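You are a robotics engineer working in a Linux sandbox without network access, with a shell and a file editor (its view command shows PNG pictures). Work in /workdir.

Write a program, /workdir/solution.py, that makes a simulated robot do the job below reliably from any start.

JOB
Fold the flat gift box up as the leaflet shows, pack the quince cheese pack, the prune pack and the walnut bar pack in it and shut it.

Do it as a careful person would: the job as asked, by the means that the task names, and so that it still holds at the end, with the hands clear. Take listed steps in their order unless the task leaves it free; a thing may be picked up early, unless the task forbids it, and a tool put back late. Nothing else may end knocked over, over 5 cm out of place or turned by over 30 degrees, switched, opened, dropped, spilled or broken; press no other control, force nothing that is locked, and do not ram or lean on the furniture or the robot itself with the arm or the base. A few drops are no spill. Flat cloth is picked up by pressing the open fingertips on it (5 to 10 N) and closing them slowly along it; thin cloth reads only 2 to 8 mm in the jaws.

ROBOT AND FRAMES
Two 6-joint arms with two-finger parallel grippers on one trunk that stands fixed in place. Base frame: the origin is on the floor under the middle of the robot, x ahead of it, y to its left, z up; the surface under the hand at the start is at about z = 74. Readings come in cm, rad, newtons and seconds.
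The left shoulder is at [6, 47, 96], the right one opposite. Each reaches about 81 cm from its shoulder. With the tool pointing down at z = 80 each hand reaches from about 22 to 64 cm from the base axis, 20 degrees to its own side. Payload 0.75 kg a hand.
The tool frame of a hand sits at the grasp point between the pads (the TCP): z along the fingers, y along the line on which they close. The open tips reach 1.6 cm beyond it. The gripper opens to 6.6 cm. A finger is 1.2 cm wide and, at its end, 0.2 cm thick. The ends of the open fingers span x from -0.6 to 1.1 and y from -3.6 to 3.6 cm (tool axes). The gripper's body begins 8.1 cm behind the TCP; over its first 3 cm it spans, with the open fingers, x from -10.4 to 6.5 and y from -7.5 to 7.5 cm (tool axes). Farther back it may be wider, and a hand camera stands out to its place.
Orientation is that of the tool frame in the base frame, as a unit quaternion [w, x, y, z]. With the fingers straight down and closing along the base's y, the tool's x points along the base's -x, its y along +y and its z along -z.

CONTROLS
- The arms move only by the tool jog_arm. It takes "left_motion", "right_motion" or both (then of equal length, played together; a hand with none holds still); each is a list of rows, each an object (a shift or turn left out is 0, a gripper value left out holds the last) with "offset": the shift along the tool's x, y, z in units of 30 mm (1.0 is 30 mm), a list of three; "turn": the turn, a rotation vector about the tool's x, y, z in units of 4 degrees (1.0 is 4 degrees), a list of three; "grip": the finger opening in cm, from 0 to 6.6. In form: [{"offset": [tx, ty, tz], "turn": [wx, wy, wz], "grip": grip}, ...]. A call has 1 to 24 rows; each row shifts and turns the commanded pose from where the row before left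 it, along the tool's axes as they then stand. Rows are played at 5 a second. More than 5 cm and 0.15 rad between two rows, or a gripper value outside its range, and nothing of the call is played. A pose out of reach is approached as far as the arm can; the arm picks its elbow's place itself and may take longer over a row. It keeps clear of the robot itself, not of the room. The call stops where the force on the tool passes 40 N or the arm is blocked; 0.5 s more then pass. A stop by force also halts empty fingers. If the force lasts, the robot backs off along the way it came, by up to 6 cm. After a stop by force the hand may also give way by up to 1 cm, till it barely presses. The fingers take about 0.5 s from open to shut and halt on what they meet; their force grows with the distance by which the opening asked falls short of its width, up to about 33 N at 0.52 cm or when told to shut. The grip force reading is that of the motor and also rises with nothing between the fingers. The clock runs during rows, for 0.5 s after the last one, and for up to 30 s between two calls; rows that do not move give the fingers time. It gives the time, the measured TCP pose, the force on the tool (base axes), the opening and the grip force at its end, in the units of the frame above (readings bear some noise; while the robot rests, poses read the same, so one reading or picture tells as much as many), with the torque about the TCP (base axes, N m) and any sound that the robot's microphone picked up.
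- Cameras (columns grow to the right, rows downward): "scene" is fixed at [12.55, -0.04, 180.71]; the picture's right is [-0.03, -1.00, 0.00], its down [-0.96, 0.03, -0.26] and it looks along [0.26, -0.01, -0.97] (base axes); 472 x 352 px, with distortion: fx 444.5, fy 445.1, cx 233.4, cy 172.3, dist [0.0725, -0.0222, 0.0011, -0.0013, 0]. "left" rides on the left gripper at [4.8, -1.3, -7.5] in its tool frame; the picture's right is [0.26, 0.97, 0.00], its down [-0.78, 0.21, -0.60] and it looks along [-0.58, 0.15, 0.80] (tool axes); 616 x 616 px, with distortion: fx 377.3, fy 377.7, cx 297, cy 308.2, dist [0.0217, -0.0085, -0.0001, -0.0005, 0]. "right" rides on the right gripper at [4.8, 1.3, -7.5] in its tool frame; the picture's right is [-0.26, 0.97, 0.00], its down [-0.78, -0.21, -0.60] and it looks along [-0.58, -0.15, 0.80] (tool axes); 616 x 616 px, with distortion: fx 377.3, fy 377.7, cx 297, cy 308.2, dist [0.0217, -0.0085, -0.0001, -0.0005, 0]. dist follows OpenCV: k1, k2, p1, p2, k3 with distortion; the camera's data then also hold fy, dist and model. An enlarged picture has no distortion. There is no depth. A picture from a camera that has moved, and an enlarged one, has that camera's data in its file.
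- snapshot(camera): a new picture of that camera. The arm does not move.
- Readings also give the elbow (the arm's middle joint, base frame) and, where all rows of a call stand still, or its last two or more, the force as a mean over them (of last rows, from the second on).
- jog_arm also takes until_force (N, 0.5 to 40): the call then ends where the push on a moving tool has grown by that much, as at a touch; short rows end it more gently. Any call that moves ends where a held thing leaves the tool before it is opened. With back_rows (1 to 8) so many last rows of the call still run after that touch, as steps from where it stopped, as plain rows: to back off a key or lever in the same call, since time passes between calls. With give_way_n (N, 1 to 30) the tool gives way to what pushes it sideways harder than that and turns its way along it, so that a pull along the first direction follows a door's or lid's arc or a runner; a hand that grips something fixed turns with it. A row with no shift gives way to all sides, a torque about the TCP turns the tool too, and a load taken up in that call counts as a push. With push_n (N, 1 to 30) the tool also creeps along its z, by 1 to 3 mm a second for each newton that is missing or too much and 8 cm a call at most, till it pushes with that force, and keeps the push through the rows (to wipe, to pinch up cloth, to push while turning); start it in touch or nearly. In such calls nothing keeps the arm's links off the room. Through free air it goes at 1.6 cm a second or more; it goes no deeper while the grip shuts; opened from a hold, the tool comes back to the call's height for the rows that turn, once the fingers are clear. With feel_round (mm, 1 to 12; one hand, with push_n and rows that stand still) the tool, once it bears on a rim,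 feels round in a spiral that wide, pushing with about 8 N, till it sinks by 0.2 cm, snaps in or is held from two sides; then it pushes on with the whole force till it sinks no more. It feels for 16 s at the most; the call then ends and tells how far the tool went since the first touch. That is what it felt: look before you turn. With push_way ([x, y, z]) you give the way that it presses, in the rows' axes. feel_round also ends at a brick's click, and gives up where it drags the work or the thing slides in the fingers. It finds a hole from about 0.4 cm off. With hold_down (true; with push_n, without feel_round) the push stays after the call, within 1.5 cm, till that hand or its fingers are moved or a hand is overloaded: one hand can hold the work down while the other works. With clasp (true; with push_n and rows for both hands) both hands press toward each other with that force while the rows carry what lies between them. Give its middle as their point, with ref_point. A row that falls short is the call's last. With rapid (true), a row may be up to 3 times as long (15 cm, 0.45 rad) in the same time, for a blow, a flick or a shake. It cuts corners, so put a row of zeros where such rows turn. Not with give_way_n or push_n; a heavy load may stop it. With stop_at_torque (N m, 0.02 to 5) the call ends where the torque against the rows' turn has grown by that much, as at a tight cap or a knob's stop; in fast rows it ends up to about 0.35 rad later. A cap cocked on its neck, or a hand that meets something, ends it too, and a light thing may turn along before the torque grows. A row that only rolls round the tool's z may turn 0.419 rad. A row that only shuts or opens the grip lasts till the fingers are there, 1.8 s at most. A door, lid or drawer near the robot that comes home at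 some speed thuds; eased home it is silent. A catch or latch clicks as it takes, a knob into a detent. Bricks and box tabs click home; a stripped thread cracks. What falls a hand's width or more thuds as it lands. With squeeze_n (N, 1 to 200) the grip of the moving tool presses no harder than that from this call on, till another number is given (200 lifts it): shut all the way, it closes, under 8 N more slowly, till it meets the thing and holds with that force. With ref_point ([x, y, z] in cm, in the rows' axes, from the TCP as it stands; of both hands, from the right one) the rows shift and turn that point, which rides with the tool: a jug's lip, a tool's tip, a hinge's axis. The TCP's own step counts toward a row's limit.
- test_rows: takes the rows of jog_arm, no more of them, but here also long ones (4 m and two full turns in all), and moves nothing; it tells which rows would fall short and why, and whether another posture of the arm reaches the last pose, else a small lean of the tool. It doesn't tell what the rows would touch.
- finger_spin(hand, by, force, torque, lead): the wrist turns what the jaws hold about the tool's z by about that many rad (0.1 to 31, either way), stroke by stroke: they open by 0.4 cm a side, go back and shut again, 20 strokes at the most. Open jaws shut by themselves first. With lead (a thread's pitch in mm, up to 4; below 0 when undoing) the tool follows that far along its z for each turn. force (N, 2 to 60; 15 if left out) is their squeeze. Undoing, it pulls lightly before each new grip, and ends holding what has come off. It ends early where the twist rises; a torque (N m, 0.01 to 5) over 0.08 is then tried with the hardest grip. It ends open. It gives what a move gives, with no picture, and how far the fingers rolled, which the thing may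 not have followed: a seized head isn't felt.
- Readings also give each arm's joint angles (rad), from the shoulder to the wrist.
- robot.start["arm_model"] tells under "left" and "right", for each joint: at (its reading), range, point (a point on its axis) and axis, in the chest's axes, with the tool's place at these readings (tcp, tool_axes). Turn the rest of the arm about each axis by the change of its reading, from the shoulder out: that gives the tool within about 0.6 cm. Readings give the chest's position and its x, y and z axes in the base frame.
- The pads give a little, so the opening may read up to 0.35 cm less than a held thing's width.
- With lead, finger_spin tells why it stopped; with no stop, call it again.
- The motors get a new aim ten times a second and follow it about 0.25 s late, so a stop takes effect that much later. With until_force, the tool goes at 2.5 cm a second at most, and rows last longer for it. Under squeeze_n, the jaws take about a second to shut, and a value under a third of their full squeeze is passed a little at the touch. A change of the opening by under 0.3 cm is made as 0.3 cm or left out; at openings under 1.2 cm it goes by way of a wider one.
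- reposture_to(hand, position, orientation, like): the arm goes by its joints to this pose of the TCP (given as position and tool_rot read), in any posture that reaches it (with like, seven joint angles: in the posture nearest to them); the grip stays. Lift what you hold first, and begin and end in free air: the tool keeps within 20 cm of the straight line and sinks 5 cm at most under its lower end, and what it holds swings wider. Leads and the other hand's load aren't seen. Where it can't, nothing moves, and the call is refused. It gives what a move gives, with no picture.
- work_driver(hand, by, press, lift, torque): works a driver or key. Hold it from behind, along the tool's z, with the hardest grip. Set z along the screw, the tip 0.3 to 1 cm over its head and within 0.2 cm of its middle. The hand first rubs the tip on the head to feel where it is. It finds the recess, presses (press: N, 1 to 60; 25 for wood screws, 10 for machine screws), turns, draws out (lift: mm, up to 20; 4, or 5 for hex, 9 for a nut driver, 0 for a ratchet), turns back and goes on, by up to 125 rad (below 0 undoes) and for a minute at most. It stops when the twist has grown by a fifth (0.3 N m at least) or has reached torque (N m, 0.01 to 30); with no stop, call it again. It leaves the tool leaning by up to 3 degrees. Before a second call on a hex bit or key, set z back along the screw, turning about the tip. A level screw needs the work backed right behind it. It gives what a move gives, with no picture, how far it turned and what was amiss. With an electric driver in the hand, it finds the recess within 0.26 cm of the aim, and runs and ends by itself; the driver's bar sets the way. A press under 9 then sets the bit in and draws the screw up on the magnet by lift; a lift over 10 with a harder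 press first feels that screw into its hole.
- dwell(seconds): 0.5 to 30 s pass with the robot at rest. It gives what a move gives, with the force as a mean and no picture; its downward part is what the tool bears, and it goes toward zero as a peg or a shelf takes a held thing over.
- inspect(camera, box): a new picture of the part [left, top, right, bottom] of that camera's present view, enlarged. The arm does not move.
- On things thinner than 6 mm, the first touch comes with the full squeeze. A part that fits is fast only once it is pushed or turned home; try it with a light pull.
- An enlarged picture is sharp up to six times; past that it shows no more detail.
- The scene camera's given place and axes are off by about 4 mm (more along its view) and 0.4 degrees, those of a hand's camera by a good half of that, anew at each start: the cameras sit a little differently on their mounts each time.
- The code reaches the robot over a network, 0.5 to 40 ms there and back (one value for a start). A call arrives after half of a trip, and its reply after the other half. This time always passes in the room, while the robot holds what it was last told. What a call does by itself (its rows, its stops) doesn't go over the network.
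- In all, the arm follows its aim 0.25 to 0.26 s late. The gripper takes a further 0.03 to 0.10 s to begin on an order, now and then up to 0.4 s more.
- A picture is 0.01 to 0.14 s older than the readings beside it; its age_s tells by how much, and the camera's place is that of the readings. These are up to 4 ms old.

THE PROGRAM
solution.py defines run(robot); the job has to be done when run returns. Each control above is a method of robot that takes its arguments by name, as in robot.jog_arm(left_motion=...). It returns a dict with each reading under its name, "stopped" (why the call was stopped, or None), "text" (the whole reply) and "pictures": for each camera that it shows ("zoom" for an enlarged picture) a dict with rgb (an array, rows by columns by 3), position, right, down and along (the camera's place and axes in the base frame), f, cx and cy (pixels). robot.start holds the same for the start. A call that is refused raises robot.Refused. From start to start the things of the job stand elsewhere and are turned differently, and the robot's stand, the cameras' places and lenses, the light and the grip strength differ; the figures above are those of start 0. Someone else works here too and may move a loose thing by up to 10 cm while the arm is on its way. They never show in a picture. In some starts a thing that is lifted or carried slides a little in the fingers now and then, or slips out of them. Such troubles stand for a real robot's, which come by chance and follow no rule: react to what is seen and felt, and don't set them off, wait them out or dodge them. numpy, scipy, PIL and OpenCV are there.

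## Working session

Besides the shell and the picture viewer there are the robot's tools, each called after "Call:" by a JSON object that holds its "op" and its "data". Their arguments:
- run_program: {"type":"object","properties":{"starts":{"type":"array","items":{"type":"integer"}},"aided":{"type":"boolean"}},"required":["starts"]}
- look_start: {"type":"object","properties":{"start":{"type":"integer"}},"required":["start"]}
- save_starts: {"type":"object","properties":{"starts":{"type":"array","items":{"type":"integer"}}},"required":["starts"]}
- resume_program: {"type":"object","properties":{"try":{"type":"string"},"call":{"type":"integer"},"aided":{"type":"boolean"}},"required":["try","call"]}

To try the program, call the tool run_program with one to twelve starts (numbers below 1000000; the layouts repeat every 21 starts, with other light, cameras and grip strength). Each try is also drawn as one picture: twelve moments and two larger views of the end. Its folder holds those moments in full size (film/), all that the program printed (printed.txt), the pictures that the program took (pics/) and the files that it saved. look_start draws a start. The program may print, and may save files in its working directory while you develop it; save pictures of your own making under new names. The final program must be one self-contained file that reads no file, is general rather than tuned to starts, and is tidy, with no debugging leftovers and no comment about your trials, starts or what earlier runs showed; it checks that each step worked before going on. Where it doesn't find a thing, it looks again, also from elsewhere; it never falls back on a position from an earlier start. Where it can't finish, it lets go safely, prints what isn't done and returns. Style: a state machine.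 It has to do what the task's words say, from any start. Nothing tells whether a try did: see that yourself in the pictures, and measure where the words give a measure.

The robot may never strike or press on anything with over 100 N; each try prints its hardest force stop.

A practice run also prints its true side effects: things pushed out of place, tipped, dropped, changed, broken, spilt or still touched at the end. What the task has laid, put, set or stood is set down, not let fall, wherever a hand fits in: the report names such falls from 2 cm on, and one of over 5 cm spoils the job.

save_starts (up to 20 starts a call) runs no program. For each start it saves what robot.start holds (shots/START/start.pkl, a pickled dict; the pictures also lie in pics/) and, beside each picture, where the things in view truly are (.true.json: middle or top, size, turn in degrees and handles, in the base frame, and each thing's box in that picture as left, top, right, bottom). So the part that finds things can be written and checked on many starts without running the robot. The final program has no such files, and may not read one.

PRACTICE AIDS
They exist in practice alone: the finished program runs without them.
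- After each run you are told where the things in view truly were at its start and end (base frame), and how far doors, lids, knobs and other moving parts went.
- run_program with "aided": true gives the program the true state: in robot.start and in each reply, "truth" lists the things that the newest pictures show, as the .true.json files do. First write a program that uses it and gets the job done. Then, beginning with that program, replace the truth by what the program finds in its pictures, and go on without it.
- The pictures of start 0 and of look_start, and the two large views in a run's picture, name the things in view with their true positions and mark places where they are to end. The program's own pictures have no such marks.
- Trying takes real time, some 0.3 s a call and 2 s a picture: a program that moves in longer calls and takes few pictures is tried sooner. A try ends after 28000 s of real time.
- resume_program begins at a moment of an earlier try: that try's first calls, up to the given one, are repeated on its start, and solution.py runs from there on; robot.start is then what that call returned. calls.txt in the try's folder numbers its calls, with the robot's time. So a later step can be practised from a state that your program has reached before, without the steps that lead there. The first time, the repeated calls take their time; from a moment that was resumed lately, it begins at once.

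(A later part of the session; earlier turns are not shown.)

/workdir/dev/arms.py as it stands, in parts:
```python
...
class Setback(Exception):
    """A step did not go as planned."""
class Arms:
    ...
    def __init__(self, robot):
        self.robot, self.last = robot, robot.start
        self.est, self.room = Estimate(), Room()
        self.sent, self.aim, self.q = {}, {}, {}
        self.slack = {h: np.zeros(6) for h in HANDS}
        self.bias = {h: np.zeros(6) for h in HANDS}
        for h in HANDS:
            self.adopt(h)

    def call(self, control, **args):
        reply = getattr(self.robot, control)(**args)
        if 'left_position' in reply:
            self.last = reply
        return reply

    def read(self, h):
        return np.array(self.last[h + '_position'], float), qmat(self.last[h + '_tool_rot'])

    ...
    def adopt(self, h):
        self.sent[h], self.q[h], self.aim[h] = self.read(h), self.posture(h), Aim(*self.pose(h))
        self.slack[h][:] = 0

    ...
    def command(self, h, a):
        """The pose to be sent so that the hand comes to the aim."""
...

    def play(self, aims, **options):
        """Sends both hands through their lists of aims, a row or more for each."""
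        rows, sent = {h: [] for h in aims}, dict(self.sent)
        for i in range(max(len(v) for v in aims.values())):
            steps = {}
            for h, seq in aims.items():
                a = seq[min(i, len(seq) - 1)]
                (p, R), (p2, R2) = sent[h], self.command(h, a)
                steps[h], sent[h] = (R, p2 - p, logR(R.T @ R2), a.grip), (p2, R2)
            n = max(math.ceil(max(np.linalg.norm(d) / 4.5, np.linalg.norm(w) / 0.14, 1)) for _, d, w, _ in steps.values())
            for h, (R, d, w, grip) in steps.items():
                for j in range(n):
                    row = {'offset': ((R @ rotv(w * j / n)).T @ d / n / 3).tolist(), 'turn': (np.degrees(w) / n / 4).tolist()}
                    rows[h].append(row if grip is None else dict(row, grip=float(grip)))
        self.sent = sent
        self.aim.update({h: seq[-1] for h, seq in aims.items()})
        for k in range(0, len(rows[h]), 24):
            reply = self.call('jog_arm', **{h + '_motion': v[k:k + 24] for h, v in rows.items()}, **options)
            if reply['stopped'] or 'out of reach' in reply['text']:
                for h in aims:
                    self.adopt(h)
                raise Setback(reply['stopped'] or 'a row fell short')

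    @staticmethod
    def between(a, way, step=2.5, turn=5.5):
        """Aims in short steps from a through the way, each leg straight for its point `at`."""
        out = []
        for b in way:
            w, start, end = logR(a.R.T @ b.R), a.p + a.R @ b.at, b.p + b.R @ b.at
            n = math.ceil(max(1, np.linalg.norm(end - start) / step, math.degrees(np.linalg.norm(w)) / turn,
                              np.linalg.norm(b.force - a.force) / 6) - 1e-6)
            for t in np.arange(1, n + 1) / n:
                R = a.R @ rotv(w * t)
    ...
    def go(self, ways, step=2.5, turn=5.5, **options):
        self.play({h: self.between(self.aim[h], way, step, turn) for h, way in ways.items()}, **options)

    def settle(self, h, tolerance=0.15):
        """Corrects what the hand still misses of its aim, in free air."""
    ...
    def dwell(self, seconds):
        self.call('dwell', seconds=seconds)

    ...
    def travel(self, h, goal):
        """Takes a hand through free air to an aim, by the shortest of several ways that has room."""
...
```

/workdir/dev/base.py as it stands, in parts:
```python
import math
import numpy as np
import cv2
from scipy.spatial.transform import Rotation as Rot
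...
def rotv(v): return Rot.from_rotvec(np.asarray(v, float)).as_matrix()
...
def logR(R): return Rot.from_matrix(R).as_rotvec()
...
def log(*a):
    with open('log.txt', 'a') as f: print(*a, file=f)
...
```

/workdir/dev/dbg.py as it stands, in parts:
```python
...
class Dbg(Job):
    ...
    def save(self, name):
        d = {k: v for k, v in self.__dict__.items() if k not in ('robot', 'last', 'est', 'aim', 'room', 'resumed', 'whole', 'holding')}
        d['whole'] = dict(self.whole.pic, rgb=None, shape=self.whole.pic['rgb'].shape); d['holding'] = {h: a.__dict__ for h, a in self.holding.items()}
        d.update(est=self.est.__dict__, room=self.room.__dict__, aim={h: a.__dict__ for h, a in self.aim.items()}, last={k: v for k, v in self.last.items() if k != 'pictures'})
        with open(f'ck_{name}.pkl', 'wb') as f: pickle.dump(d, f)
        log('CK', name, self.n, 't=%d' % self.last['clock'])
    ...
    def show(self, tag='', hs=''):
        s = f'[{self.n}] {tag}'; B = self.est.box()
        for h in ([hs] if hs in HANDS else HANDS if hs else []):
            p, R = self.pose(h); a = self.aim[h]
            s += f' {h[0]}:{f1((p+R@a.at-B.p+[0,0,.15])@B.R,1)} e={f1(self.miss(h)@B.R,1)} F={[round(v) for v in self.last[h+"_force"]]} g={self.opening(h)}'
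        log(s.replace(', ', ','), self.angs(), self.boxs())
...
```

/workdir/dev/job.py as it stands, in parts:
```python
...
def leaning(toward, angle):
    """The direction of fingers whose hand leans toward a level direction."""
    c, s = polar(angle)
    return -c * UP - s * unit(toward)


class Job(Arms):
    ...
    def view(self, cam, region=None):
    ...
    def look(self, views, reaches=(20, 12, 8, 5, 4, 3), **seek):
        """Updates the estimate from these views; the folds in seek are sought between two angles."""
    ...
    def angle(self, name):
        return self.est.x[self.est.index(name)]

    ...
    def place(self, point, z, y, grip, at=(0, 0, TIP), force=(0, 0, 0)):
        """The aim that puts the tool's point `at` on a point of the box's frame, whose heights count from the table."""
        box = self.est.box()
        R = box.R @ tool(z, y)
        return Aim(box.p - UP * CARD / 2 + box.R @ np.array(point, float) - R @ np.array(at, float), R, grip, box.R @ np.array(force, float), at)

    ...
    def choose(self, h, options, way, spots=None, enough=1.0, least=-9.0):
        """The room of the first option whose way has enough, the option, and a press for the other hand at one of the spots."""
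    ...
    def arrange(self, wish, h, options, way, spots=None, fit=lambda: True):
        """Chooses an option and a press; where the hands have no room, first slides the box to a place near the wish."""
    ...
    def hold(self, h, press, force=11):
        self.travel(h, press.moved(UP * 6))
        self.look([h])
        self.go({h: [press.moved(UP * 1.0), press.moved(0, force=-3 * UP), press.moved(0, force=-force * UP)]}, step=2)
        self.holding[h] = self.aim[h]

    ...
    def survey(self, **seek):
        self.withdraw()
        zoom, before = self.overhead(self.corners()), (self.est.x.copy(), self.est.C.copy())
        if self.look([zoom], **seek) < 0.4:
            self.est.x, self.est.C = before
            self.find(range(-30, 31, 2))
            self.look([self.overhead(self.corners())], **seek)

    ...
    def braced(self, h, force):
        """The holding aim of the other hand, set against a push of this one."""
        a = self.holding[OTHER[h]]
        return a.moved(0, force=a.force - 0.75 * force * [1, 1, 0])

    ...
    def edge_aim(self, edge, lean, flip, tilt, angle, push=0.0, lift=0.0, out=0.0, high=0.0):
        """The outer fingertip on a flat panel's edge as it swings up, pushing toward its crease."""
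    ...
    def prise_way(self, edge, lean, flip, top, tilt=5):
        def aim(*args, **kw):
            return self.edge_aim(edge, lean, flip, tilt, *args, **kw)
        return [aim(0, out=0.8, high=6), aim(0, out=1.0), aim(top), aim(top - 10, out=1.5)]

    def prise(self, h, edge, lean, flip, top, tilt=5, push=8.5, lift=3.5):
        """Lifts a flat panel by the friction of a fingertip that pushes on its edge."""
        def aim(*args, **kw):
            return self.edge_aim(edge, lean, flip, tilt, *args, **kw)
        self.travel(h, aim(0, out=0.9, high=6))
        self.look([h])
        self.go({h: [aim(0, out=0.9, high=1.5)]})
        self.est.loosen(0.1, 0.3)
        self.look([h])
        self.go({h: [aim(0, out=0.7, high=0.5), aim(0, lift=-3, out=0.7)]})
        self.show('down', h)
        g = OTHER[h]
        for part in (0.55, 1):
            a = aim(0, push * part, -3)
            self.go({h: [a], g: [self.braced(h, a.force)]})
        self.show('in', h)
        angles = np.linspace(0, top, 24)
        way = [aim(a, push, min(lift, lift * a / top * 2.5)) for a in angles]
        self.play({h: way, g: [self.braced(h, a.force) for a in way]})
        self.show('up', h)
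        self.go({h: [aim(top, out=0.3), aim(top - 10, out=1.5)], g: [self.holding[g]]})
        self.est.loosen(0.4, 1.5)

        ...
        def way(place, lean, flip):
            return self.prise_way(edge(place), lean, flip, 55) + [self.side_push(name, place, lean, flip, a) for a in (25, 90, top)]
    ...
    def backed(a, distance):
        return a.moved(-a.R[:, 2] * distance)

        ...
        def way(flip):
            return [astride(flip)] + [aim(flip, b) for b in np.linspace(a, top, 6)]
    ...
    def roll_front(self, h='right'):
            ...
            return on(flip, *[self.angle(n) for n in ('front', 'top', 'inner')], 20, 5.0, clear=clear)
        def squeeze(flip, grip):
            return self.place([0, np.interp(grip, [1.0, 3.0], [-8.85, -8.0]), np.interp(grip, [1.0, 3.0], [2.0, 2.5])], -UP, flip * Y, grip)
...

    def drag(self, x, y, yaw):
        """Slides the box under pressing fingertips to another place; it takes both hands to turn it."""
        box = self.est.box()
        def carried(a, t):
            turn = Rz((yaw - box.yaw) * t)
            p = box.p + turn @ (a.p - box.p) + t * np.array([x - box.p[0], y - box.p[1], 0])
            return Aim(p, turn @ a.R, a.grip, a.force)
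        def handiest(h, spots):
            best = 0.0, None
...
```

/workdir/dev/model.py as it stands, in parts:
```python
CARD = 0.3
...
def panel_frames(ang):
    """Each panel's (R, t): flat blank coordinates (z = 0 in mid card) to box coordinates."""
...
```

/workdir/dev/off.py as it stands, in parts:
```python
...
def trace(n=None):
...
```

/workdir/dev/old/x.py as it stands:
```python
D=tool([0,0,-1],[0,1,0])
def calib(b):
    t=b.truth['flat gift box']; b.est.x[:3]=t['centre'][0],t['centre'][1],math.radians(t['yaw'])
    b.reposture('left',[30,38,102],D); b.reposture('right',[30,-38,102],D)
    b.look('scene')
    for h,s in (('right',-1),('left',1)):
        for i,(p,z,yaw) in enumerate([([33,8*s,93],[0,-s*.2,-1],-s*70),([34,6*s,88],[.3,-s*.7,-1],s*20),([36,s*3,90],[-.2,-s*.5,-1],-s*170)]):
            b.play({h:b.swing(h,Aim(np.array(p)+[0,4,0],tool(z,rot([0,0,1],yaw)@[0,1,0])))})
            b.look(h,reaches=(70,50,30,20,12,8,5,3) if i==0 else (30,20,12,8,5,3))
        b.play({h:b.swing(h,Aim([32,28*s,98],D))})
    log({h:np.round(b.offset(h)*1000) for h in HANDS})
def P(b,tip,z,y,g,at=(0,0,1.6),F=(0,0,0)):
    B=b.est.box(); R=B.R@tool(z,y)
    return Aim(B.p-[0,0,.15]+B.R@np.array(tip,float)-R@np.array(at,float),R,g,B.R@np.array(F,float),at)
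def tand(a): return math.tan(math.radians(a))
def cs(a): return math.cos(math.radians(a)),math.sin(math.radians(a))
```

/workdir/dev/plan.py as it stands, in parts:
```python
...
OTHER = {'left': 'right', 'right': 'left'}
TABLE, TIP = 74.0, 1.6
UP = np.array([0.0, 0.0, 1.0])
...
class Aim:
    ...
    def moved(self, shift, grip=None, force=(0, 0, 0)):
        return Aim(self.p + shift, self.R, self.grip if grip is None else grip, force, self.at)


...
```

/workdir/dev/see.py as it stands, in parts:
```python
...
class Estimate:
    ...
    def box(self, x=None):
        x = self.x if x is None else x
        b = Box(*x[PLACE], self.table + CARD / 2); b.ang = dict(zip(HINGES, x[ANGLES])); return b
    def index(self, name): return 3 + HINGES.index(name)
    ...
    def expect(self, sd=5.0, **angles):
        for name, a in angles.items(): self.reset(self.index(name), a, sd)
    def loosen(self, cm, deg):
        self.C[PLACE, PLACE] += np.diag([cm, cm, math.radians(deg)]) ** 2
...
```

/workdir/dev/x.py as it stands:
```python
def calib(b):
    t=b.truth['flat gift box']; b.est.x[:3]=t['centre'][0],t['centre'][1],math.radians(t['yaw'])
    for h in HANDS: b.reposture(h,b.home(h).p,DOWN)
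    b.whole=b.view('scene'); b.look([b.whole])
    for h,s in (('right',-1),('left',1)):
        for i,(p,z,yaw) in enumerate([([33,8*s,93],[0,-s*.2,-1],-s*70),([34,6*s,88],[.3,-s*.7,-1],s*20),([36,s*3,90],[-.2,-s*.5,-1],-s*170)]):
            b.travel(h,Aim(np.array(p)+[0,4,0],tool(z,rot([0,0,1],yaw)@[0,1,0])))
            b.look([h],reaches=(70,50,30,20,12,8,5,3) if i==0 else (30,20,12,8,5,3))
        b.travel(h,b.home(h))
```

View /tmp/a.png

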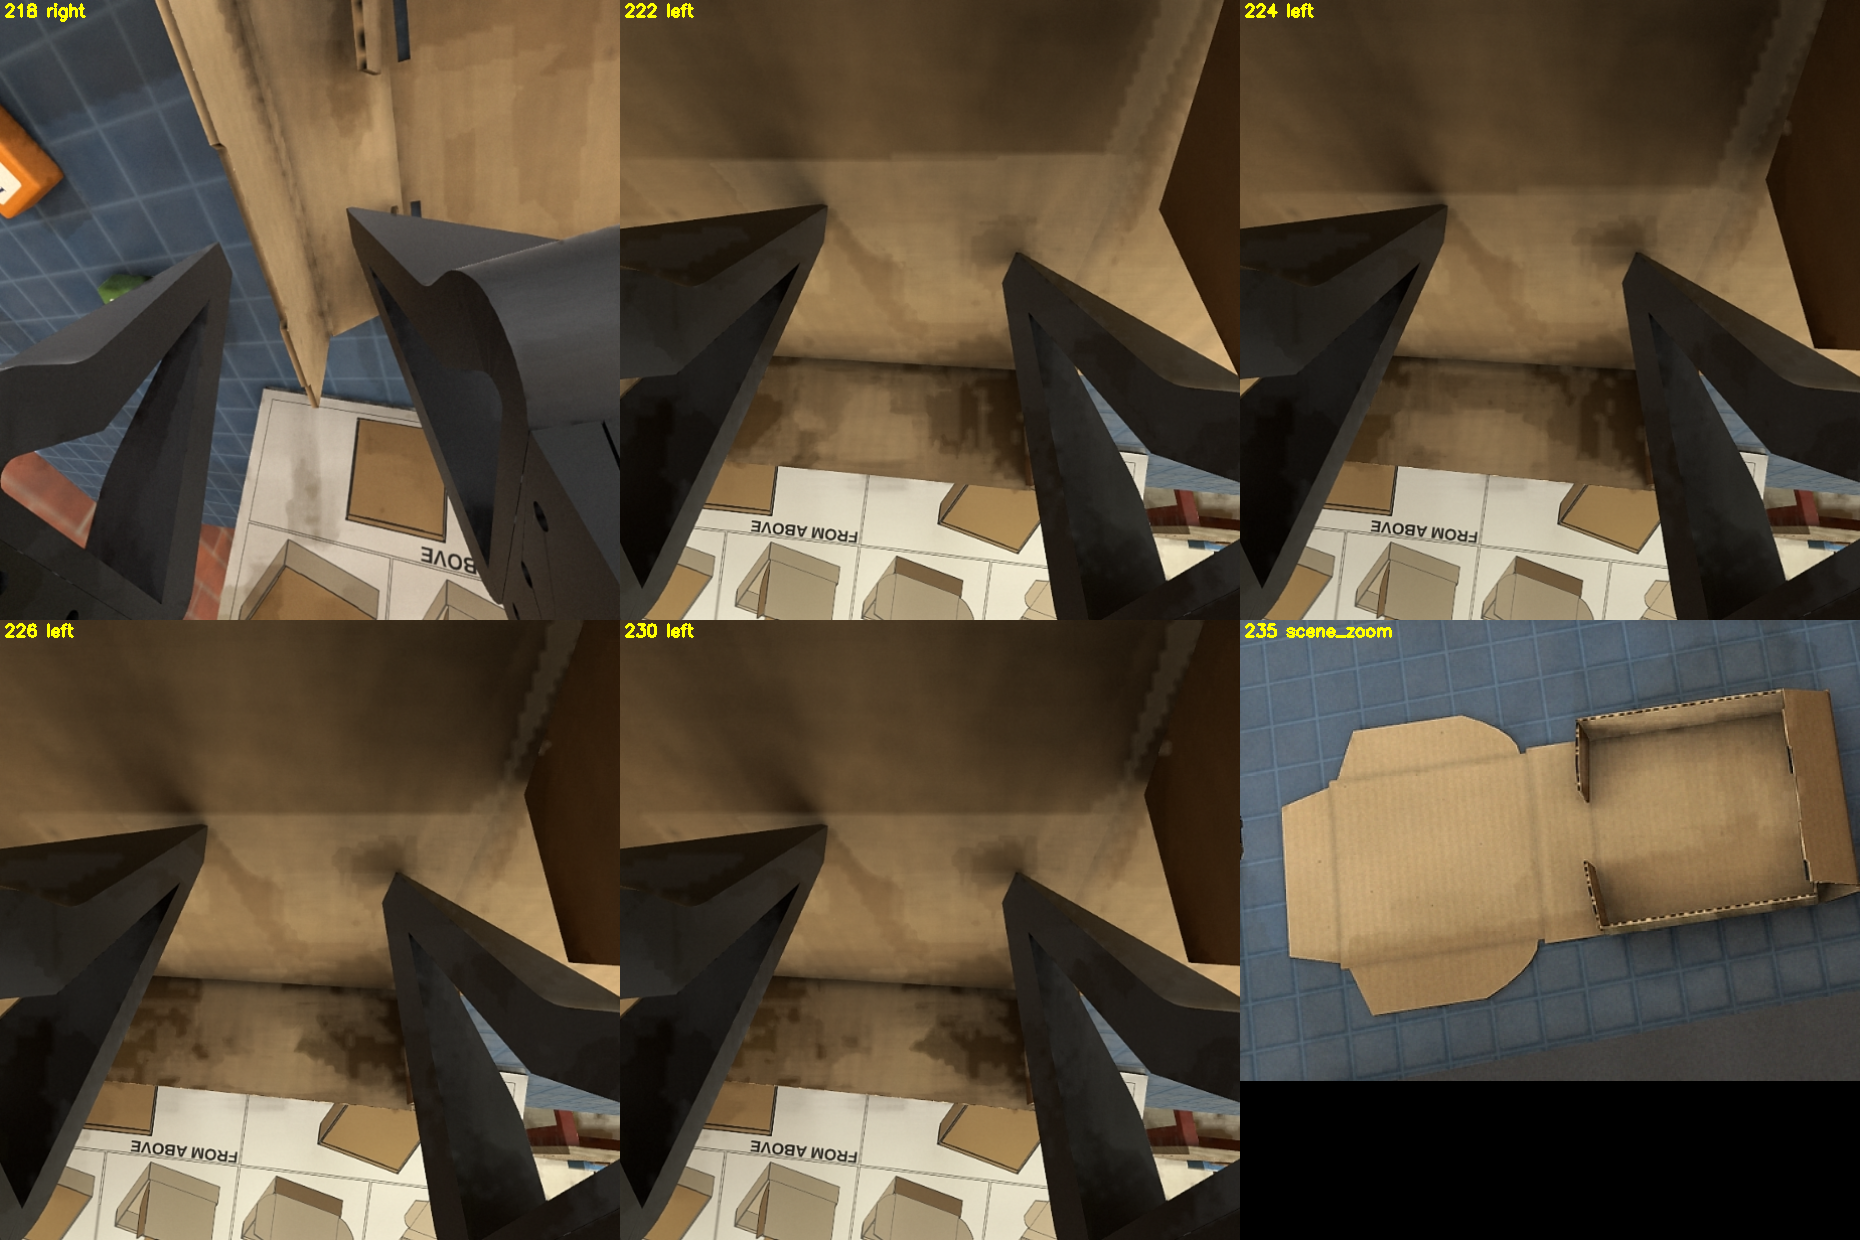

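```bash
cd /workdir/dev; cat > e1.py <<'E'
CHEAT=True
def run(robot):
    b = Dbg(robot); self=b; h='right'; flip=1
    def on(flip, front, top, inner, tilt, grip, push=0.0, clear=0.0):
        Rp, tp = panel_frames({'front': front, 'top': top, 'inner': inner})['inner']
        point = Rp @ [0, -18.4, -0.3 - clear] + tp + UP * CARD / 2
        return self.place(point, -UP + Y * tand(tilt), flip * Y, grip, (0, flip * grip / 2, TIP), push * Rp[:, 2])
    def start(flip, clear):
        return on(flip, *[self.angle(n) for n in ('front', 'top', 'inner')], 20, 5.0, clear=clear)
    def squeeze(grip, z, tilt=0, cmd=None):
        a=self.place([0, -9.31+grip/2, z], -UP+Y*tand(tilt), flip * Y, grip)
        return a if cmd is None else a.moved(0,cmd)
    self.travel(h, start(flip, 1.5).moved(UP * 2))
    self.go({h: [start(flip, 1.5), start(flip, 0)]})
    for a in [on(flip, 72, 65, 30, 20, 4.8, 1.5), on(flip, 90, 75, 35, 20, 4.4, 3), on(flip, 90, 88, 55, 3, 3.2, 4)]:
        self.go({h: [a]}, step=0.6, turn=3)
        self.show('bend', h)
    b.save('bent')
    self.go({h:[squeeze(3.4,1.5),squeeze(3.4,0.6)]},step=.6); self.show('low',h)
    for g in (2.8,2.2,1.7,1.3):
        self.play({h:[squeeze(g,.6)]*2}); self.show('sq',h); log(self.last['right_grasp_force'])
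    self.play({h:[squeeze(1.0,.6,cmd=0)]*3}); self.show('sq',h); log(self.last['right_grasp_force'])
    self.dwell(2); self.show('sq',h)
    b.view('right')
    self.play({h:[squeeze(1.0,.6,cmd=2.5)]*3}); self.show('open',h)
    b.view('right')
    self.go({h:[squeeze(1.0,7,cmd=3)]}); self.show('up',h)
    b.view('right')
E
./mk x.py e1.py 27 top
```

```text
resume 027_start5 call 218
```

Call:
{"op": "resume_program", "data": {"try": "027_start5", "call": 218, "aided": true}}

```text
start 5: the program ran to its end; ended at 541 s after 7 calls; force stops 0; side effects: sweet box is still touched; sweet box front is still touched; sweet box inner is still touched; picture: runs/028_start5/film.png
truly, at the start (base frame, cm): flat gift box middle [33.8, 5.1, 74.1], turned -8.0 degrees; quince cheese pack middle [29.9, -26.1, 75.1], turned -164.0 degrees; flat gift box inside top [33.8, 5.3, 74.3], turned -8.0 degrees; prune pack middle [32.3, -41.4, 75.1], turned -73.0 degrees; walnut bar pack middle [42.2, -21.0, 75.0], turned 80.0 degrees; flat gift box front wall middle [32.1, -6.5, 74.1], turned to -0.0 degrees (shut 90.0, open 0.0); flat gift box wall top middle [31.7, -9.3, 74.1], turned to -0.0 degrees (shut 90.0, open 0.0); flat gift box left front ear middle [21.0, -4.9, 74.1], turned to -0.0 degrees (shut 90.0, open 0.0); flat gift box left side middle [22.6, 6.7, 74.1], turned to 0.0 degrees (shut 90.0, open 0.0); flat gift box inner wall middle [31.3, -12.1, 74.1], turned to 0.0 degrees (shut 90.0, open 0.0); flat gift box right front ear middle [43.2, -8.1, 74.1], turned to -0.0 degrees (shut 90.0, open 0.0); flat gift box right side middle [44.9, 3.6, 74.1], turned to 0.0 degrees (shut 90.0, open 0.0); flat gift box back wall middle [35.4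, 16.8, 74.1], turned to -0.0 degrees (shut 90.0, open 0.0); flat gift box left back ear middle [24.3, 18.3, 74.1], turned to 0.0 degrees (shut 90.0, open 0.0); flat gift box right back ear middle [46.5, 15.1, 74.1], turned to 0.0 degrees (shut 90.0, open 0.0); flat gift box lid middle [37.0, 27.9, 74.1], turned to 0.0 degrees (shut 90.0, open 0.0)
truly, at the end (base frame, cm): flat gift box middle [35.4, 5.1, 74.1], turned -2.0 degrees; quince cheese pack middle [29.9, -26.1, 75.1], turned -164.0 degrees; flat gift box inside top [35.4, 5.3, 74.3], turned -2.0 degrees; prune pack middle [32.3, -41.4, 75.1], turned -73.0 degrees; walnut bar pack middle [42.2, -21.0, 75.0], turned 80.0 degrees; flat gift box inner wall middle [35.2, -2.5, 76.8], turned to 62.3 degrees (shut 90.0, open 0.0); flat gift box front wall middle [35.1, -4.1, 76.7], turned to 89.0 degrees (shut 90.0, open 0.0); flat gift box wall top middle [35.1, -3.8, 79.2], turned to 96.5 degrees (shut 90.0, open 0.0); flat gift box back wall middle [35.9, 16.8, 74.2], turned to 0.1 degrees (shut 90.0, open 0.0); flat gift box right back ear middle [41.6, 14.0, 76.7], turned to 84.4 degrees (shut 90.0, open 0.0); flat gift box left side middle [26.8, 5.5, 76.7], turned to 90.0 degrees (shut 90.0, open 0.0); flat gift box right side middle [44.1, 4.8, 76.7], turned to 90.0 degrees (shut 90.0, open 0.0); flat gift box lid middle [36.3, 28.0, 74.2], turned to -0.1 degrees (shut 90.0, open 0.0); flat gift box left lid wing middle [26.1, 28.8, 74.2], turned to 0.2 degrees (shut 90.0, open 0.0); flat gift box right lid wing middle [46.5, 28.0, 74.2], turned to 0.2 degrees (shut 90.0, open 0.0); flat gift box lid flap middle [36.7, 38.8, 74.2], turned to 0.1 degrees (shut 90.0, open 0.0)
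truly, parts that move: flat gift box front wall turns from 90 (shut) to 0 (open) degrees: -0 at the start, -0.1 to 90.3 on the way, 89 at the end; flat gift box wall top turns from 90 (shut) to 0 (open) degrees: -0 at the start, -0.1 to 96.9 on the way, 96.5 at the end; flat gift box left front ear turns from 90 (shut) to 0 (open) degrees: -0 at the start, -29.1 to 142.1 on the way, 89.6 at the end; flat gift box left side turns from 90 (shut) to 0 (open) degrees: 0 at the start, 0 to 148.6 on the way, 90 at the end; flat gift box inner wall turns from 90 (shut) to 0 (open) degrees: 0 at the start, 0 to 62.3 on the way, 62.3 at the end; flat gift box right front ear turns from 90 (shut) to 0 (open) degrees: -0 at the start, -27.9 to 142.3 on the way, 89.6 at the end; flat gift box right side turns from 90 (shut) to 0 (open) degrees: 0 at the start, 0 to 146.7 on the way, 90 at the end; flat gift box back wall turns from 90 (shut) to 0 (open) degrees: -0 at the start, -0.4 to 0.3 on the way, 0.1 at the end
```

```bash
cd /workdir/dev; ./l; ./v w620
```

```text
[221] bend r:[-0.1,-7.4,6.1] e=[-0.1,-0.4,-0.4] F=[-6,-10,3] g=4.96 front=79 inner=30 near_fe=97 near=80 far_fe=88 far=85 top=59 
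[222] bend r:[0.0,-5.8,3.9] e=[0.0,-0.6,-0.7] F=[-6,-9,6] g=4.4 front=90 inner=44 near_fe=90 near=89 far_fe=94 far=88 top=75 
[223] bend r:[0.0,-7.0,2.3] e=[0.0,-0.8,-0.4] F=[-4,-7,6] g=3.18 front=89 inner=54 near=90 far_fe=90 far=90 top=97 
CK bent 223 t=537
[224] low r:[0.1,-7.8,0.7] e=[0.1,-0.2,0.1] F=[-6,-10,6] g=3.33  
  STOP 225 stopped in row 2 (right hand): the held thing left the tool; the commanded pose is now the measured one
Traceback (most recent call last):
  File "solution.py", line 1198, in run
    try: _run(robot)
         ~~~~^^^^^^^
  File "solution.py", line 1184, in run
    self.play({h:[squeeze(g,.6)]*2}); self.show('sq',h); log(self.last['right_grasp_force'])
    ~~~~~~~~~^^^^^^^^^^^^^^^^^^^^^^^
  File "solution.py", line 578, in play
    raise Setback(reply['stopped'] or 'a row fell short')
<run_path>.Setback: stopped in row 2 (right hand): the held thing left the tool; the commanded pose is now the measured one
Traceback (most recent call last):
  File "/workdir/dev/./v", line 14, in <module>
    Hh=max(i.shape[0] for i,_ in ims); out=[]
ValueError: max() iterable argument is empty
```

```bash
cd /workdir/dev; python3 - <<'E'
s=open('arms.py').read()
old=s[s.index("    def play(self"):s.index("    @staticmethod\n    def between")]
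new='''    def play(self, aims, **options):
        """Sends both hands through their lists of aims, a row or more for each; card may slip on the way."""
        rows, sent, origin = {h: [] for h in aims}, dict(self.sent), []
        for i in range(max(len(v) for v in aims.values())):
            steps = {}
            for h, seq in aims.items():
                a = seq[min(i, len(seq) - 1)]
                (p, R), (p2, R2) = sent[h], self.command(h, a)
                steps[h], sent[h] = (R, p2 - p, logR(R.T @ R2), a.grip), (p2, R2)
            n = max(math.ceil(max(np.linalg.norm(d) / 4.5, np.linalg.norm(w) / 0.14, 1)) for _, d, w, _ in steps.values())
            origin += [i] * n
            for h, (R, d, w, grip) in steps.items():
                for j in range(n):
                    row = {'offset': ((R @ rotv(w * j / n)).T @ d / n / 3).tolist(), 'turn': (np.degrees(w) / n / 4).tolist()}
                    rows[h].append(row if grip is None else dict(row, grip=float(grip)))
        self.sent = sent
        self.aim.update({h: seq[-1] for h, seq in aims.items()})
        for k in range(0, len(origin), 24):
            reply = self.call('jog_arm', **{h + '_motion': v[k:k + 24] for h, v in rows.items()}, **options)
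            why = reply['stopped'] or ('a row fell short' if 'out of reach' in reply['text'] else None)
            if why is None:
                continue
            for h in aims:
                self.adopt(h)
            if 'left the tool' not in why or self.carrying:
                raise Setback(why)
            row = re.search(r'row (\\d+)', why)
            i = origin[min(k + (int(row[1]) - 1 if row else 23), len(origin) - 1)]
            return self.play({h: seq[min(i, len(seq) - 1):] for h, seq in aims.items()}, **options)

'''
s=s.replace(old,new).replace("        self.sent, self.aim, self.q = {}, {}, {}\n","        self.sent, self.aim, self.q, self.carrying = {}, {}, {}, False\n")
open('arms.py','w').write(s)
s=open('base.py').read().replace("import math\n","import math\nimport re\n"); open('base.py','w').write(s)
E
./mk x.py e1.py 27 top
```

```text
resume 027_start5 call 218
```

Call:
{"op": "resume_program", "data": {"try": "027_start5", "call": 218, "aided": true}}

```text
start 5: the program ran to its end; ended at 552 s after 19 calls; force stops 0; side effects: none; picture: runs/029_start5/film.png
truly, at the start (base frame, cm): flat gift box middle [33.8, 5.1, 74.1], turned -8.0 degrees; quince cheese pack middle [29.9, -26.1, 75.1], turned -164.0 degrees; flat gift box inside top [33.8, 5.3, 74.3], turned -8.0 degrees; prune pack middle [32.3, -41.4, 75.1], turned -73.0 degrees; walnut bar pack middle [42.2, -21.0, 75.0], turned 80.0 degrees; flat gift box front wall middle [32.1, -6.5, 74.1], turned to -0.0 degrees (shut 90.0, open 0.0); flat gift box wall top middle [31.7, -9.3, 74.1], turned to -0.0 degrees (shut 90.0, open 0.0); flat gift box left front ear middle [21.0, -4.9, 74.1], turned to -0.0 degrees (shut 90.0, open 0.0);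 flat gift box left side middle [22.6, 6.7, 74.1], turned to 0.0 degrees (shut 90.0, open 0.0); flat gift box inner wall middle [31.3, -12.1, 74.1], turned to 0.0 degrees (shut 90.0, open 0.0); flat gift box right front ear middle [43.2, -8.1, 74.1], turned to -0.0 degrees (shut 90.0, open 0.0); flat gift box right side middle [44.9, 3.6, 74.1], turned to 0.0 degrees (shut 90.0, open 0.0); flat gift box back wall middle [35.4, 16.8, 74.1], turned to -0.0 degrees (shut 90.0, open 0.0); flat gift box left back ear middle [24.3, 18.3, 74.1], turned to 0.0 degrees (shut 90.0, open 0.0); flat gift box right back ear middle [46.5, 15.1, 74.1], turned to 0.0 degrees (shut 90.0, open 0.0); flat gift box lid middle [37.0, 27.9, 74.1], turned to 0.0 degrees (shut 90.0, open 0.0)
truly, at the end (base frame, cm): flat gift box middle [35.7, 5.3, 74.2], turned -2.0 degrees; quince cheese pack middle [29.9, -26.1, 75.1], turned -164.0 degrees; flat gift box inside top [35.7, 5.5, 74.3], turned -2.0 degrees; prune pack middle [32.3, -41.4, 75.1], turned -73.0 degrees; walnut bar pack middle [42.2, -21.0, 75.0], turned 80.0 degrees; flat gift box wall top middle [35.4, -3.5, 79.3], turned to 78.0 degrees (shut 90.0, open 0.0); flat gift box left back ear middle [30.1, 14.7, 76.7], turned to 82.4 degrees (shut 90.0, open 0.0); flat gift box inner wall middle [35.4, -3.1, 76.9], turned to 101.0 degrees (shut 90.0, open 0.0); flat gift box front wall middle [35.4, -3.8, 76.7], turned to 89.6 degrees (shut 90.0, open 0.0); flat gift box back wall middle [36.0, 17.1, 74.2], turned to -0.0 degrees (shut 90.0, open 0.0); flat gift box right back ear middle [41.8, 14.3, 76.7], turned to 84.1 degrees (shut 90.0, open 0.0); flat gift box right front ear middle [41.2, -3.7, 76.7], turned to 89.6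 degrees (shut 90.0, open 0.0); flat gift box left side middle [27.0, 5.6, 76.7], turned to 89.1 degrees (shut 90.0, open 0.0); flat gift box right side middle [44.4, 5.1, 76.7], turned to 89.1 degrees (shut 90.0, open 0.0); flat gift box lid middle [36.4, 28.2, 74.1], turned to 0.0 degrees (shut 90.0, open 0.0); flat gift box left lid wing middle [26.2, 28.9, 74.2], turned to 0.3 degrees (shut 90.0, open 0.0)
truly, parts that move: flat gift box front wall turns from 90 (shut) to 0 (open) degrees: -0 at the start, -0 to 90.4 on the way, 89.6 at the end; flat gift box wall top turns from 90 (shut) to 0 (open) degrees: -0 at the start, -0 to 93.1 on the way, 78 at the end; flat gift box left front ear turns from 90 (shut) to 0 (open) degrees: -0 at the start, -0 to 96.3 on the way, 89.6 at the end; flat gift box left side turns from 90 (shut) to 0 (open) degrees: 0 at the start, 0 to 89.5 on the way, 89.1 at the end; flat gift box inner wall turns from 90 (shut) to 0 (open) degrees: 0 at the start, 0 to 107.3 on the way, 101 at the end; flat gift box right front ear turns from 90 (shut) to 0 (open) degrees: -0 at the start, -0 to 93.9 on the way, 89.6 at the end; flat gift box right side turns from 90 (shut) to 0 (open) degrees: 0 at the start, 0 to 89.5 on the way, 89.1 at the end; flat gift box back wall turns from 90 (shut) to 0 (open) degrees: -0 at the start, -0 to 2 on the way, -0 at the end
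```

```bash
cd /workdir/dev; ./l; ./v w620
```

```text
[221] bend r:[-0.1,-7.4,6.1] e=[-0.1,-0.5,-0.4] F=[-6,-10,3] g=4.96 front=79 inner=30 near_fe=96 far_fe=88 far=85 top=59 
[222] bend r:[0.1,-5.8,3.9] e=[0.1,-0.7,-0.7] F=[-5,-7,5] g=4.4 front=90 inner=44 near_fe=90 near=89 far_fe=94 far=88 top=75 
[223] bend r:[0.1,-7.0,2.1] e=[0.1,-0.9,-0.5] F=[-5,-7,7] g=3.22 front=88 inner=64 far_fe=90 far=89 top=90 
CK bent 223 t=537
[224] low r:[0.1,-7.8,0.7] e=[0.1,-0.2,0.1] F=[-4,-8,6] g=3.37 inner=58 top=92 
  STOP 225 stopped in row 2 (right hand): the held thing left the tool; the commanded pose is now the measured one
[226] sq r:[0.1,-8.1,0.8] e=[0.1,-0.2,0.2] F=[-6,-10,-2] g=2.77 back=1 front=89 inner=65 near=90 far=90 top=93 box=35.5,5.0,-2 tilt 1
4.0
[227] sq r:[0.2,-8.2,0.9] e=[0.2,0.0,0.3] F=[10,12,-7] g=2.29 inner=75 top=88 box=35.6,5.2,-2 tilt 1
8.1
[228] sq r:[0.4,-8.4,1.2] e=[0.4,0.1,0.6] F=[9,13,-8] g=1.81 back=2 inner=91 top=78 box=35.7,5.2,-2 tilt 2
9.8
  STOP 229 stopped in row 2 (right hand): the held thing left the tool; the commanded pose is now the measured one
[230] sq r:[0.6,-8.5,1.2] e=[0.6,0.1,0.6] F=[5,4,0] g=1.15 front=90 inner=107 far=89 top=70 box=35.8,5.4,-1 tilt 2
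2.9
[231] sq r:[0.4,-8.6,1.0] e=[0.4,0.2,0.4] F=[9,12,-6] g=0.81 back=1 inner=102 near=89 top=78 box=35.7,5.5,-2 tilt 1
32.9
[232] sq r:[0.4,-8.6,1.0] e=[0.4,0.2,0.4] F=[8,10,-5] g=0.81  box=35.7,5.4,-2 tilt 1
[234] open r:[0.4,-8.6,1.0] e=[0.4,0.2,0.4] F=[5,6,-5] g=2.52 back=0 inner=101 box=35.7,5.3,-2
[236] up r:[0.4,-8.5,8.1] e=[0.4,0.3,1.1] F=[0,1,-5] g=2.81  
/workdir/runs/029_start5 [233, 235, 237]
```

```bash
cd /workdir/dev; python3 - <<'E'
exec(open('off.py').read())
T=trace()
for t in T:
    if t[0] in (229,230,231): print(t[0],[k for k in t[2] if not k.startswith(('left','right'))], t[2]['text'][:200].replace('\n',' | '), '...', t[2]['text'][-300:].replace('\n',' | '))
E
grep -il click /workdir/runs/029*/* ; tail -22 /workdir/runs/029*/calls.txt | cut -c1-150
```

```text
229 ['stopped', 'text', 'clock', 'chest position', 'chest axes', 'stopped in row 2 (right hand)', 'truth'] clock: 545.4 | left_position: [35.25, 10.11, 76.4] | left_tool_rot: [0.219, 0.198, 0.955, -0.03] | left_force: [2.2, -3.5, 0.7] | left_wrist_torque: [0.1, 0.04, 0.01] | left_gripper_width: 5.0 | left_grasp_force: ...  | right_elbow: [21.2, -25.9, 112.1] | right joints allow a turn about the tool's z of: [1.92, -4.014] | chest position: [0.02, 0.0, 96.0] | chest axes: [[1.0, 0.0, 0.0], [0.0, 1.0, 0.0], [0.0, 0.0, 1.0]] | stopped in row 2 (right hand): the held thing left the tool; the commanded pose is now the measured one
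230 ['stopped', 'text', 'clock', 'chest position', 'chest axes', 'truth'] clock: 546.0 | left_position: [35.25, 10.11, 76.4] | left_tool_rot: [0.219, 0.198, 0.955, -0.03] | left_force: [1.2, -1.8, 1.8] | left_wrist_torque: [0.09, 0.02, -0.03] | left_gripper_width: 5.0 | left_grasp_forc ... width: 1.15 | right_grasp_force: 2.9 | right_joint angles: [0.949, 0.822, 0.0, 1.272, 0.086, 1.011, 1.051] | right_elbow: [21.2, -25.81, 112.11] | right joints allow a turn about the tool's z of: [1.92, -4.014] | chest position: [0.02, 0.0, 96.0] | chest axes: [[1.0, 0.0, 0.0], [0.0, 1.0, 0.0], [0.0, 0.0, 1.0]]
231 ['stopped', 'text', 'clock', 'chest position', 'chest axes', 'truth'] clock: 547.2 | left_position: [35.24, 10.07, 76.41] | left_tool_rot: [0.22, 0.198, 0.955, -0.031] | left_force: [1.3, -2.6, 0.4] | left_mean force: [1.38, -2.13, 0.23] | left_wrist_torque: [0.05, -0.01, 0.03] | l ... idth: 0.81 | right_grasp_force: 32.9 | right_joint angles: [0.953, 0.822, 0.0, 1.281, 0.082, 1.005, 1.056] | right_elbow: [21.11, -25.8, 112.09] | right joints allow a turn about the tool's z of: [1.92, -4.014] | chest position: [0.02, 0.0, 96.0] | chest axes: [[1.0, 0.0, 0.0], [0.0, 1.0, 0.0], [0.0, 0.0, 1.0]]
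216 525.0 s dwell
217 527.3 s jog_arm
218 527.3 s snapshot
219 530.5 s jog_arm
220 531.4 s jog_arm
221 534.1 s jog_arm
222 535.6 s jog_arm
223 537.3 s jog_arm
224 539.1 s jog_arm
225 540.6 s jog_arm
226 541.3 s jog_arm
227 542.7 s jog_arm
228 544.1 s jog_arm
229 545.4 s jog_arm
230 546.0 s jog_arm
231 547.2 s jog_arm
232 549.7 s dwell
233 549.7 s snapshot
234 551.0 s jog_arm
235 551.0 s snapshot
236 552.2 s jog_arm
237 552.2 s snapshotgrep: /workdir/runs/029_start5/film: Is a directory
grep: /workdir/runs/029_start5/pics: Is a directory
```

View /tmp/a.png

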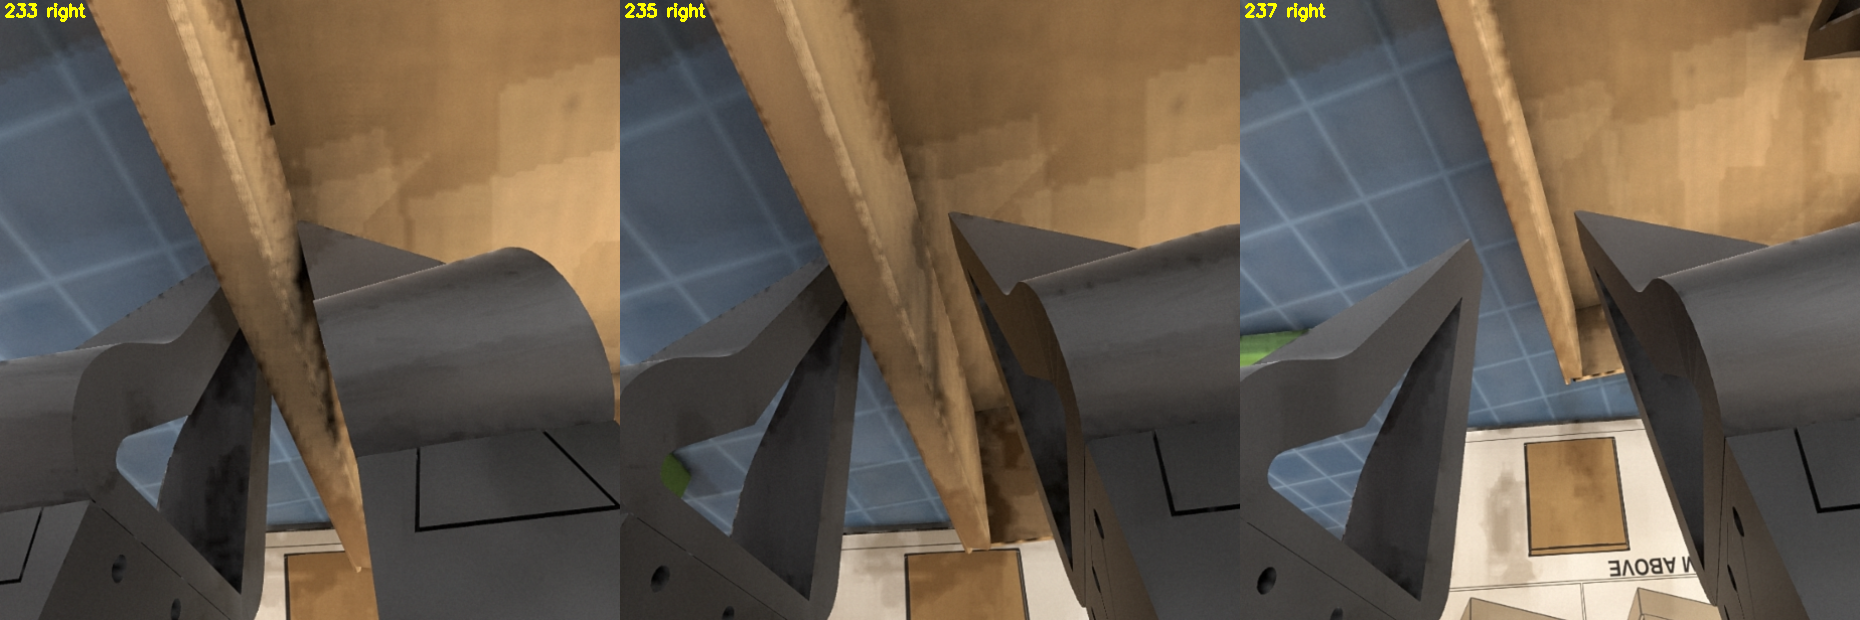

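```bash
cd /workdir/dev; python3 - <<'E'
s=open('job.py').read()
old=s[s.index("        def squeeze(flip, grip):"):s.index("    def drag(self")]
new='''        def squeeze(flip, grip, height=0.6):
            return self.place([0, grip / 2 - 9.31, height], -UP, flip * Y, grip)
        def rolling(flip):
            return [on(flip, 72, 65, 30, 20, 4.8, 1.5), on(flip, 90, 75, 35, 20, 4.4, 3), on(flip, 90, 88, 55, 3, 3.2, 4)]
        def way(flip):
            return [start(flip, 1.5)] + rolling(flip) + [squeeze(flip, 1.0)]
        (flip,), press = self.arrange((35, 4), h, [(1,), (-1,)], way, lambda _: [(0, 3), (0, 5), (0, 1)])
        if OTHER[h] not in self.holding:
            self.hold(OTHER[h], press, 12)
        self.travel(h, start(flip, 1.5).moved(UP * 2))
        self.go({h: [start(flip, 1.5), start(flip, 0)]})
        self.go({h: rolling(flip)}, step=0.6, turn=3)
        self.show('bend', h)
        self.go({h: [squeeze(flip, 3.4, 1.5), squeeze(flip, 3.4)]}, step=0.6)
        self.show('low', h)
        self.play({h: [squeeze(flip, g) for g in (2.8, 2.2, 1.7, 1.3) for _ in range(2)]})
        self.show('squeeze', h)
        self.play({h: [squeeze(flip, 1.0).moved(0, 0.0)] * 3})
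        self.show('squeeze', h)
        self.go({h: [squeeze(flip, 1.0).moved(0, 3.0)] * 2 + [squeeze(flip, 1.0, 7.5).moved(0, 3.0)]})
        self.show('off', h)
        self.est.loosen(0.3, 1)
        self.est.expect(2, front=90, far=89, near=89, far_fe=90, near_fe=90, top=80, inner=100)

    def seat_tabs(self, h='right'):
        """Presses on the double wall's top, over both tabs."""
        def aim(flip, lean, height, force=0.0):
            return self.place([0, -8.6, height], leaning(-Y, lean), flip * X, 6.6, force=-force * UP)
        _, (flip, lean), _ = self.choose(h, [(f, a) for a in (15, 25) for f in (1, -1)], lambda f, a: [aim(f, a, 5.4)])
        self.travel(h, aim(flip, lean, 8.5))
        self.look([h])
        self.go({h: [aim(flip, lean, 6.2)]})
        self.settle(h)
        for f in (6, 12, 18):
            self.go({h: [aim(flip, lean, 5.5, f)]})
            self.show('seat', h)
        self.dwell(8)
        self.show('seat', h)
        self.go({h: [aim(flip, lean, 5.6), aim(flip, lean, 9)]})
        self.show('off', h)
        self.survey()

    def raise_back(self, h='left', top=110):
        edge = np.array([0, 9.16, 0]), Y, 26.34, X
        def fork(flip, angle):
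            a = self.edge_aim(edge, 0, flip, 20, min(angle, 90), np.interp(angle, [0, 20, 40, 55], [7, 5, 4, 1]), 1.0, np.interp(angle, [40, 65], [0, -2.5]))
            over = math.radians(max(0, angle - 90)) * 18.7
            return a.moved(self.est.box().R @ [0, -over, -over ** 2 / 37], force=a.force)
        def way(flip):
            return self.prise_way(edge, 0, flip, 20, 20)[:2] + [fork(flip, a) for a in (30, 60, 90, top)]
        (flip,), press = self.arrange((35, 0), h, [(1,), (-1,)], way, lambda _: [(0, -3), (0, -5)])
        g = OTHER[h]
        self.hold(g, press, 13)
        self.engage(h, edge, 0, flip, 20, 7)
        for part in (np.linspace(0, 10, 10), np.linspace(11, 30, 12), np.linspace(32, 60, 12), np.linspace(63, 90, 10), np.linspace(92, top, 8)):
            aims = [fork(flip, a) for a in part]
            self.play({h: aims, g: [self.braced(h, a.force) for a in aims]})
            self.show('up', h)
        self.dwell(5)
        self.go({h: [fork(flip, a).moved(0) for a in np.linspace(top, 70, 8)], g: [self.holding[g]]})
        self.go({h: [self.backed(self.aim[h], 5)]})
        self.show('off', h)
        self.est.loosen(0.4, 1.5)
        self.est.expect(8, back=54, lid=5)
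        self.survey(back=(0, 90))

'''
s=s.replace(old,new)
old=s[s.index("    def prise(self"):s.index("        angles = np.linspace(0, top, 24)")]
new='''    def engage(self, h, edge, lean, flip, tilt, push):
        """Sets a fingertip on the table and pushes it against a flat panel's edge."""
        def aim(*args, **kw):
            return self.edge_aim(edge, lean, flip, tilt, 0, *args, **kw)
        self.travel(h, aim(out=0.9, high=6))
        self.look([h])
        self.go({h: [aim(out=0.9, high=1.5)]})
        self.est.loosen(0.1, 0.3)
        self.look([h])
        self.go({h: [aim(out=0.7, high=0.5), aim(lift=-3, out=0.7)]})
        self.show('down', h)
        for part in (0.55, 1):
            a = aim(push * part, -3)
            self.go({h: [a], OTHER[h]: [self.braced(h, a.force)]})
        self.show('in', h)

    def prise(self, h, edge, lean, flip, top, tilt=5, push=8.5, lift=3.5):
        """Lifts a flat panel by the friction of a fingertip that pushes on its edge."""
        def aim(*args, **kw):
            return self.edge_aim(edge, lean, flip, tilt, *args, **kw)
        g = OTHER[h]
        self.engage(h, edge, lean, flip, tilt, push)
'''
s=s.replace(old,new)
open('job.py','w').write(s)
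E
cat > e1.py <<'E'
CHEAT=True
def run(robot):
    b = Dbg(robot); b.room.least_y=-2.0
    b.roll_front(); b.seat_tabs(); b.save('tray')
    b.raise_back(); b.save('back')
E
./mk x.py e1.py 27 top
```

```text
resume 027_start5 call 218
```

Call:
{"op": "resume_program", "data": {"try": "027_start5", "call": 218, "aided": true}}

```text
start 5: the program ran to its end; ended at 669 s after 56 calls; force stops 0; side effects: none; picture: runs/030_start5/film.png
truly, at the start (base frame, cm): flat gift box middle [33.8, 5.1, 74.1], turned -8.0 degrees; quince cheese pack middle [29.9, -26.1, 75.1], turned -164.0 degrees; flat gift box inside top [33.8, 5.3, 74.3], turned -8.0 degrees; prune pack middle [32.3, -41.4, 75.1], turned -73.0 degrees; walnut bar pack middle [42.2, -21.0, 75.0], turned 80.0 degrees; flat gift box front wall middle [32.1, -6.5, 74.1], turned to -0.0 degrees (shut 90.0, open 0.0); flat gift box wall top middle [31.7, -9.3, 74.1], turned to -0.0 degrees (shut 90.0, open 0.0); flat gift box left front ear middle [21.0, -4.9, 74.1], turned to -0.0 degrees (shut 90.0, open 0.0); flat gift box left side middle [22.6, 6.7, 74.1], turned to 0.0 degrees (shut 90.0, open 0.0); flat gift box inner wall middle [31.3, -12.1, 74.1], turned to 0.0 degrees (shut 90.0, open 0.0); flat gift box right front ear middle [43.2, -8.1, 74.1], turned to -0.0 degrees (shut 90.0, open 0.0); flat gift box right side middle [44.9, 3.6, 74.1], turned to 0.0 degrees (shut 90.0, open 0.0); flat gift box back wall middle [35.4, 16.8, 74.1], turned to -0.0 degrees (shut 90.0, open 0.0); flat gift box left back ear middle [24.3, 18.3, 74.1], turned to 0.0 degrees (shut 90.0, open 0.0); flat gift box right back ear middle [46.5, 15.1, 74.1], turned to 0.0 degrees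 (shut 90.0, open 0.0); flat gift box lid middle [37.0, 27.9, 74.1], turned to 0.0 degrees (shut 90.0, open 0.0)
truly, at the end (base frame, cm): flat gift box middle [40.3, 1.0, 74.2], turned 11.0 degrees; quince cheese pack middle [29.9, -26.1, 75.1], turned -164.0 degrees; flat gift box inside top [40.3, 1.2, 74.3], turned 11.0 degrees; prune pack middle [32.3, -41.4, 75.1], turned -73.0 degrees; walnut bar pack middle [42.2, -21.0, 75.0], turned 80.0 degrees; flat gift box lid flap middle [33.6, 34.0, 74.1], turned to 0.0 degrees (shut 90.0, open 0.0); flat gift box lid middle [35.7, 23.5, 74.1], turned to 0.0 degrees (shut 90.0, open 0.0); flat gift box left lid wing middle [25.7, 21.8, 74.2], turned to 0.2 degrees (shut 90.0, open 0.0); flat gift box right lid wing middle [45.7, 25.8, 74.2], turned to 0.6 degrees (shut 90.0, open 0.0); flat gift box wall top middle [42.9, -11.8, 77.8], turned to 48.3 degrees (shut 90.0, open 0.0); flat gift box inner wall middle [42.5, -9.7, 79.4], turned to 61.4 degrees (shut 90.0, open 0.0); flat gift box left front ear middle [36.4, -9.1, 76.8], turned to 83.9 degrees (shut 90.0, open 0.0); flat gift box back wall middle [38.0, 12.5, 74.2], turned to -0.0 degrees (shut 90.0, open 0.0); flat gift box left back ear middle [32.7, 8.8, 76.8], turned to 82.4 degrees (shut 90.0, open 0.0); flat gift box right back ear middle [44.3, 11.1, 76.8], turned to 84.1 degrees (shut 90.0, open 0.0); flat gift box front wall middle [42.5, -9.9, 75.8], turned to 40.5 degrees (shut 90.0, open 0.0)
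truly, parts that move: flat gift box front wall turns from 90 (shut) to 0 (open) degrees: -0 at the start, -0 to 90.3 on the way, 40.5 at the end; flat gift box wall top turns from 90 (shut) to 0 (open) degrees: -0 at the start, -0 to 94.6 on the way, 48.3 at the end; flat gift box left front ear turns from 90 (shut) to 0 (open) degrees: -0 at the start, -0 to 90.1 on the way, 83.9 at the end; flat gift box left side turns from 90 (shut) to 0 (open) degrees: 0 at the start, 0 to 89.8 on the way, 87.8 at the end; flat gift box inner wall turns from 90 (shut) to 0 (open) degrees: 0 at the start, 0 to 110 on the way, 61.4 at the end; flat gift box right front ear turns from 90 (shut) to 0 (open) degrees: -0 at the start, -0 to 90.4 on the way, 83.7 at the end; flat gift box right side turns from 90 (shut) to 0 (open) degrees: 0 at the start, 0 to 89.8 on the way, 87.1 at the end; flat gift box back wall turns from 90 (shut) to 0 (open) degrees: -0 at the start, -0 to 0.2 on the way, -0 at the end
```

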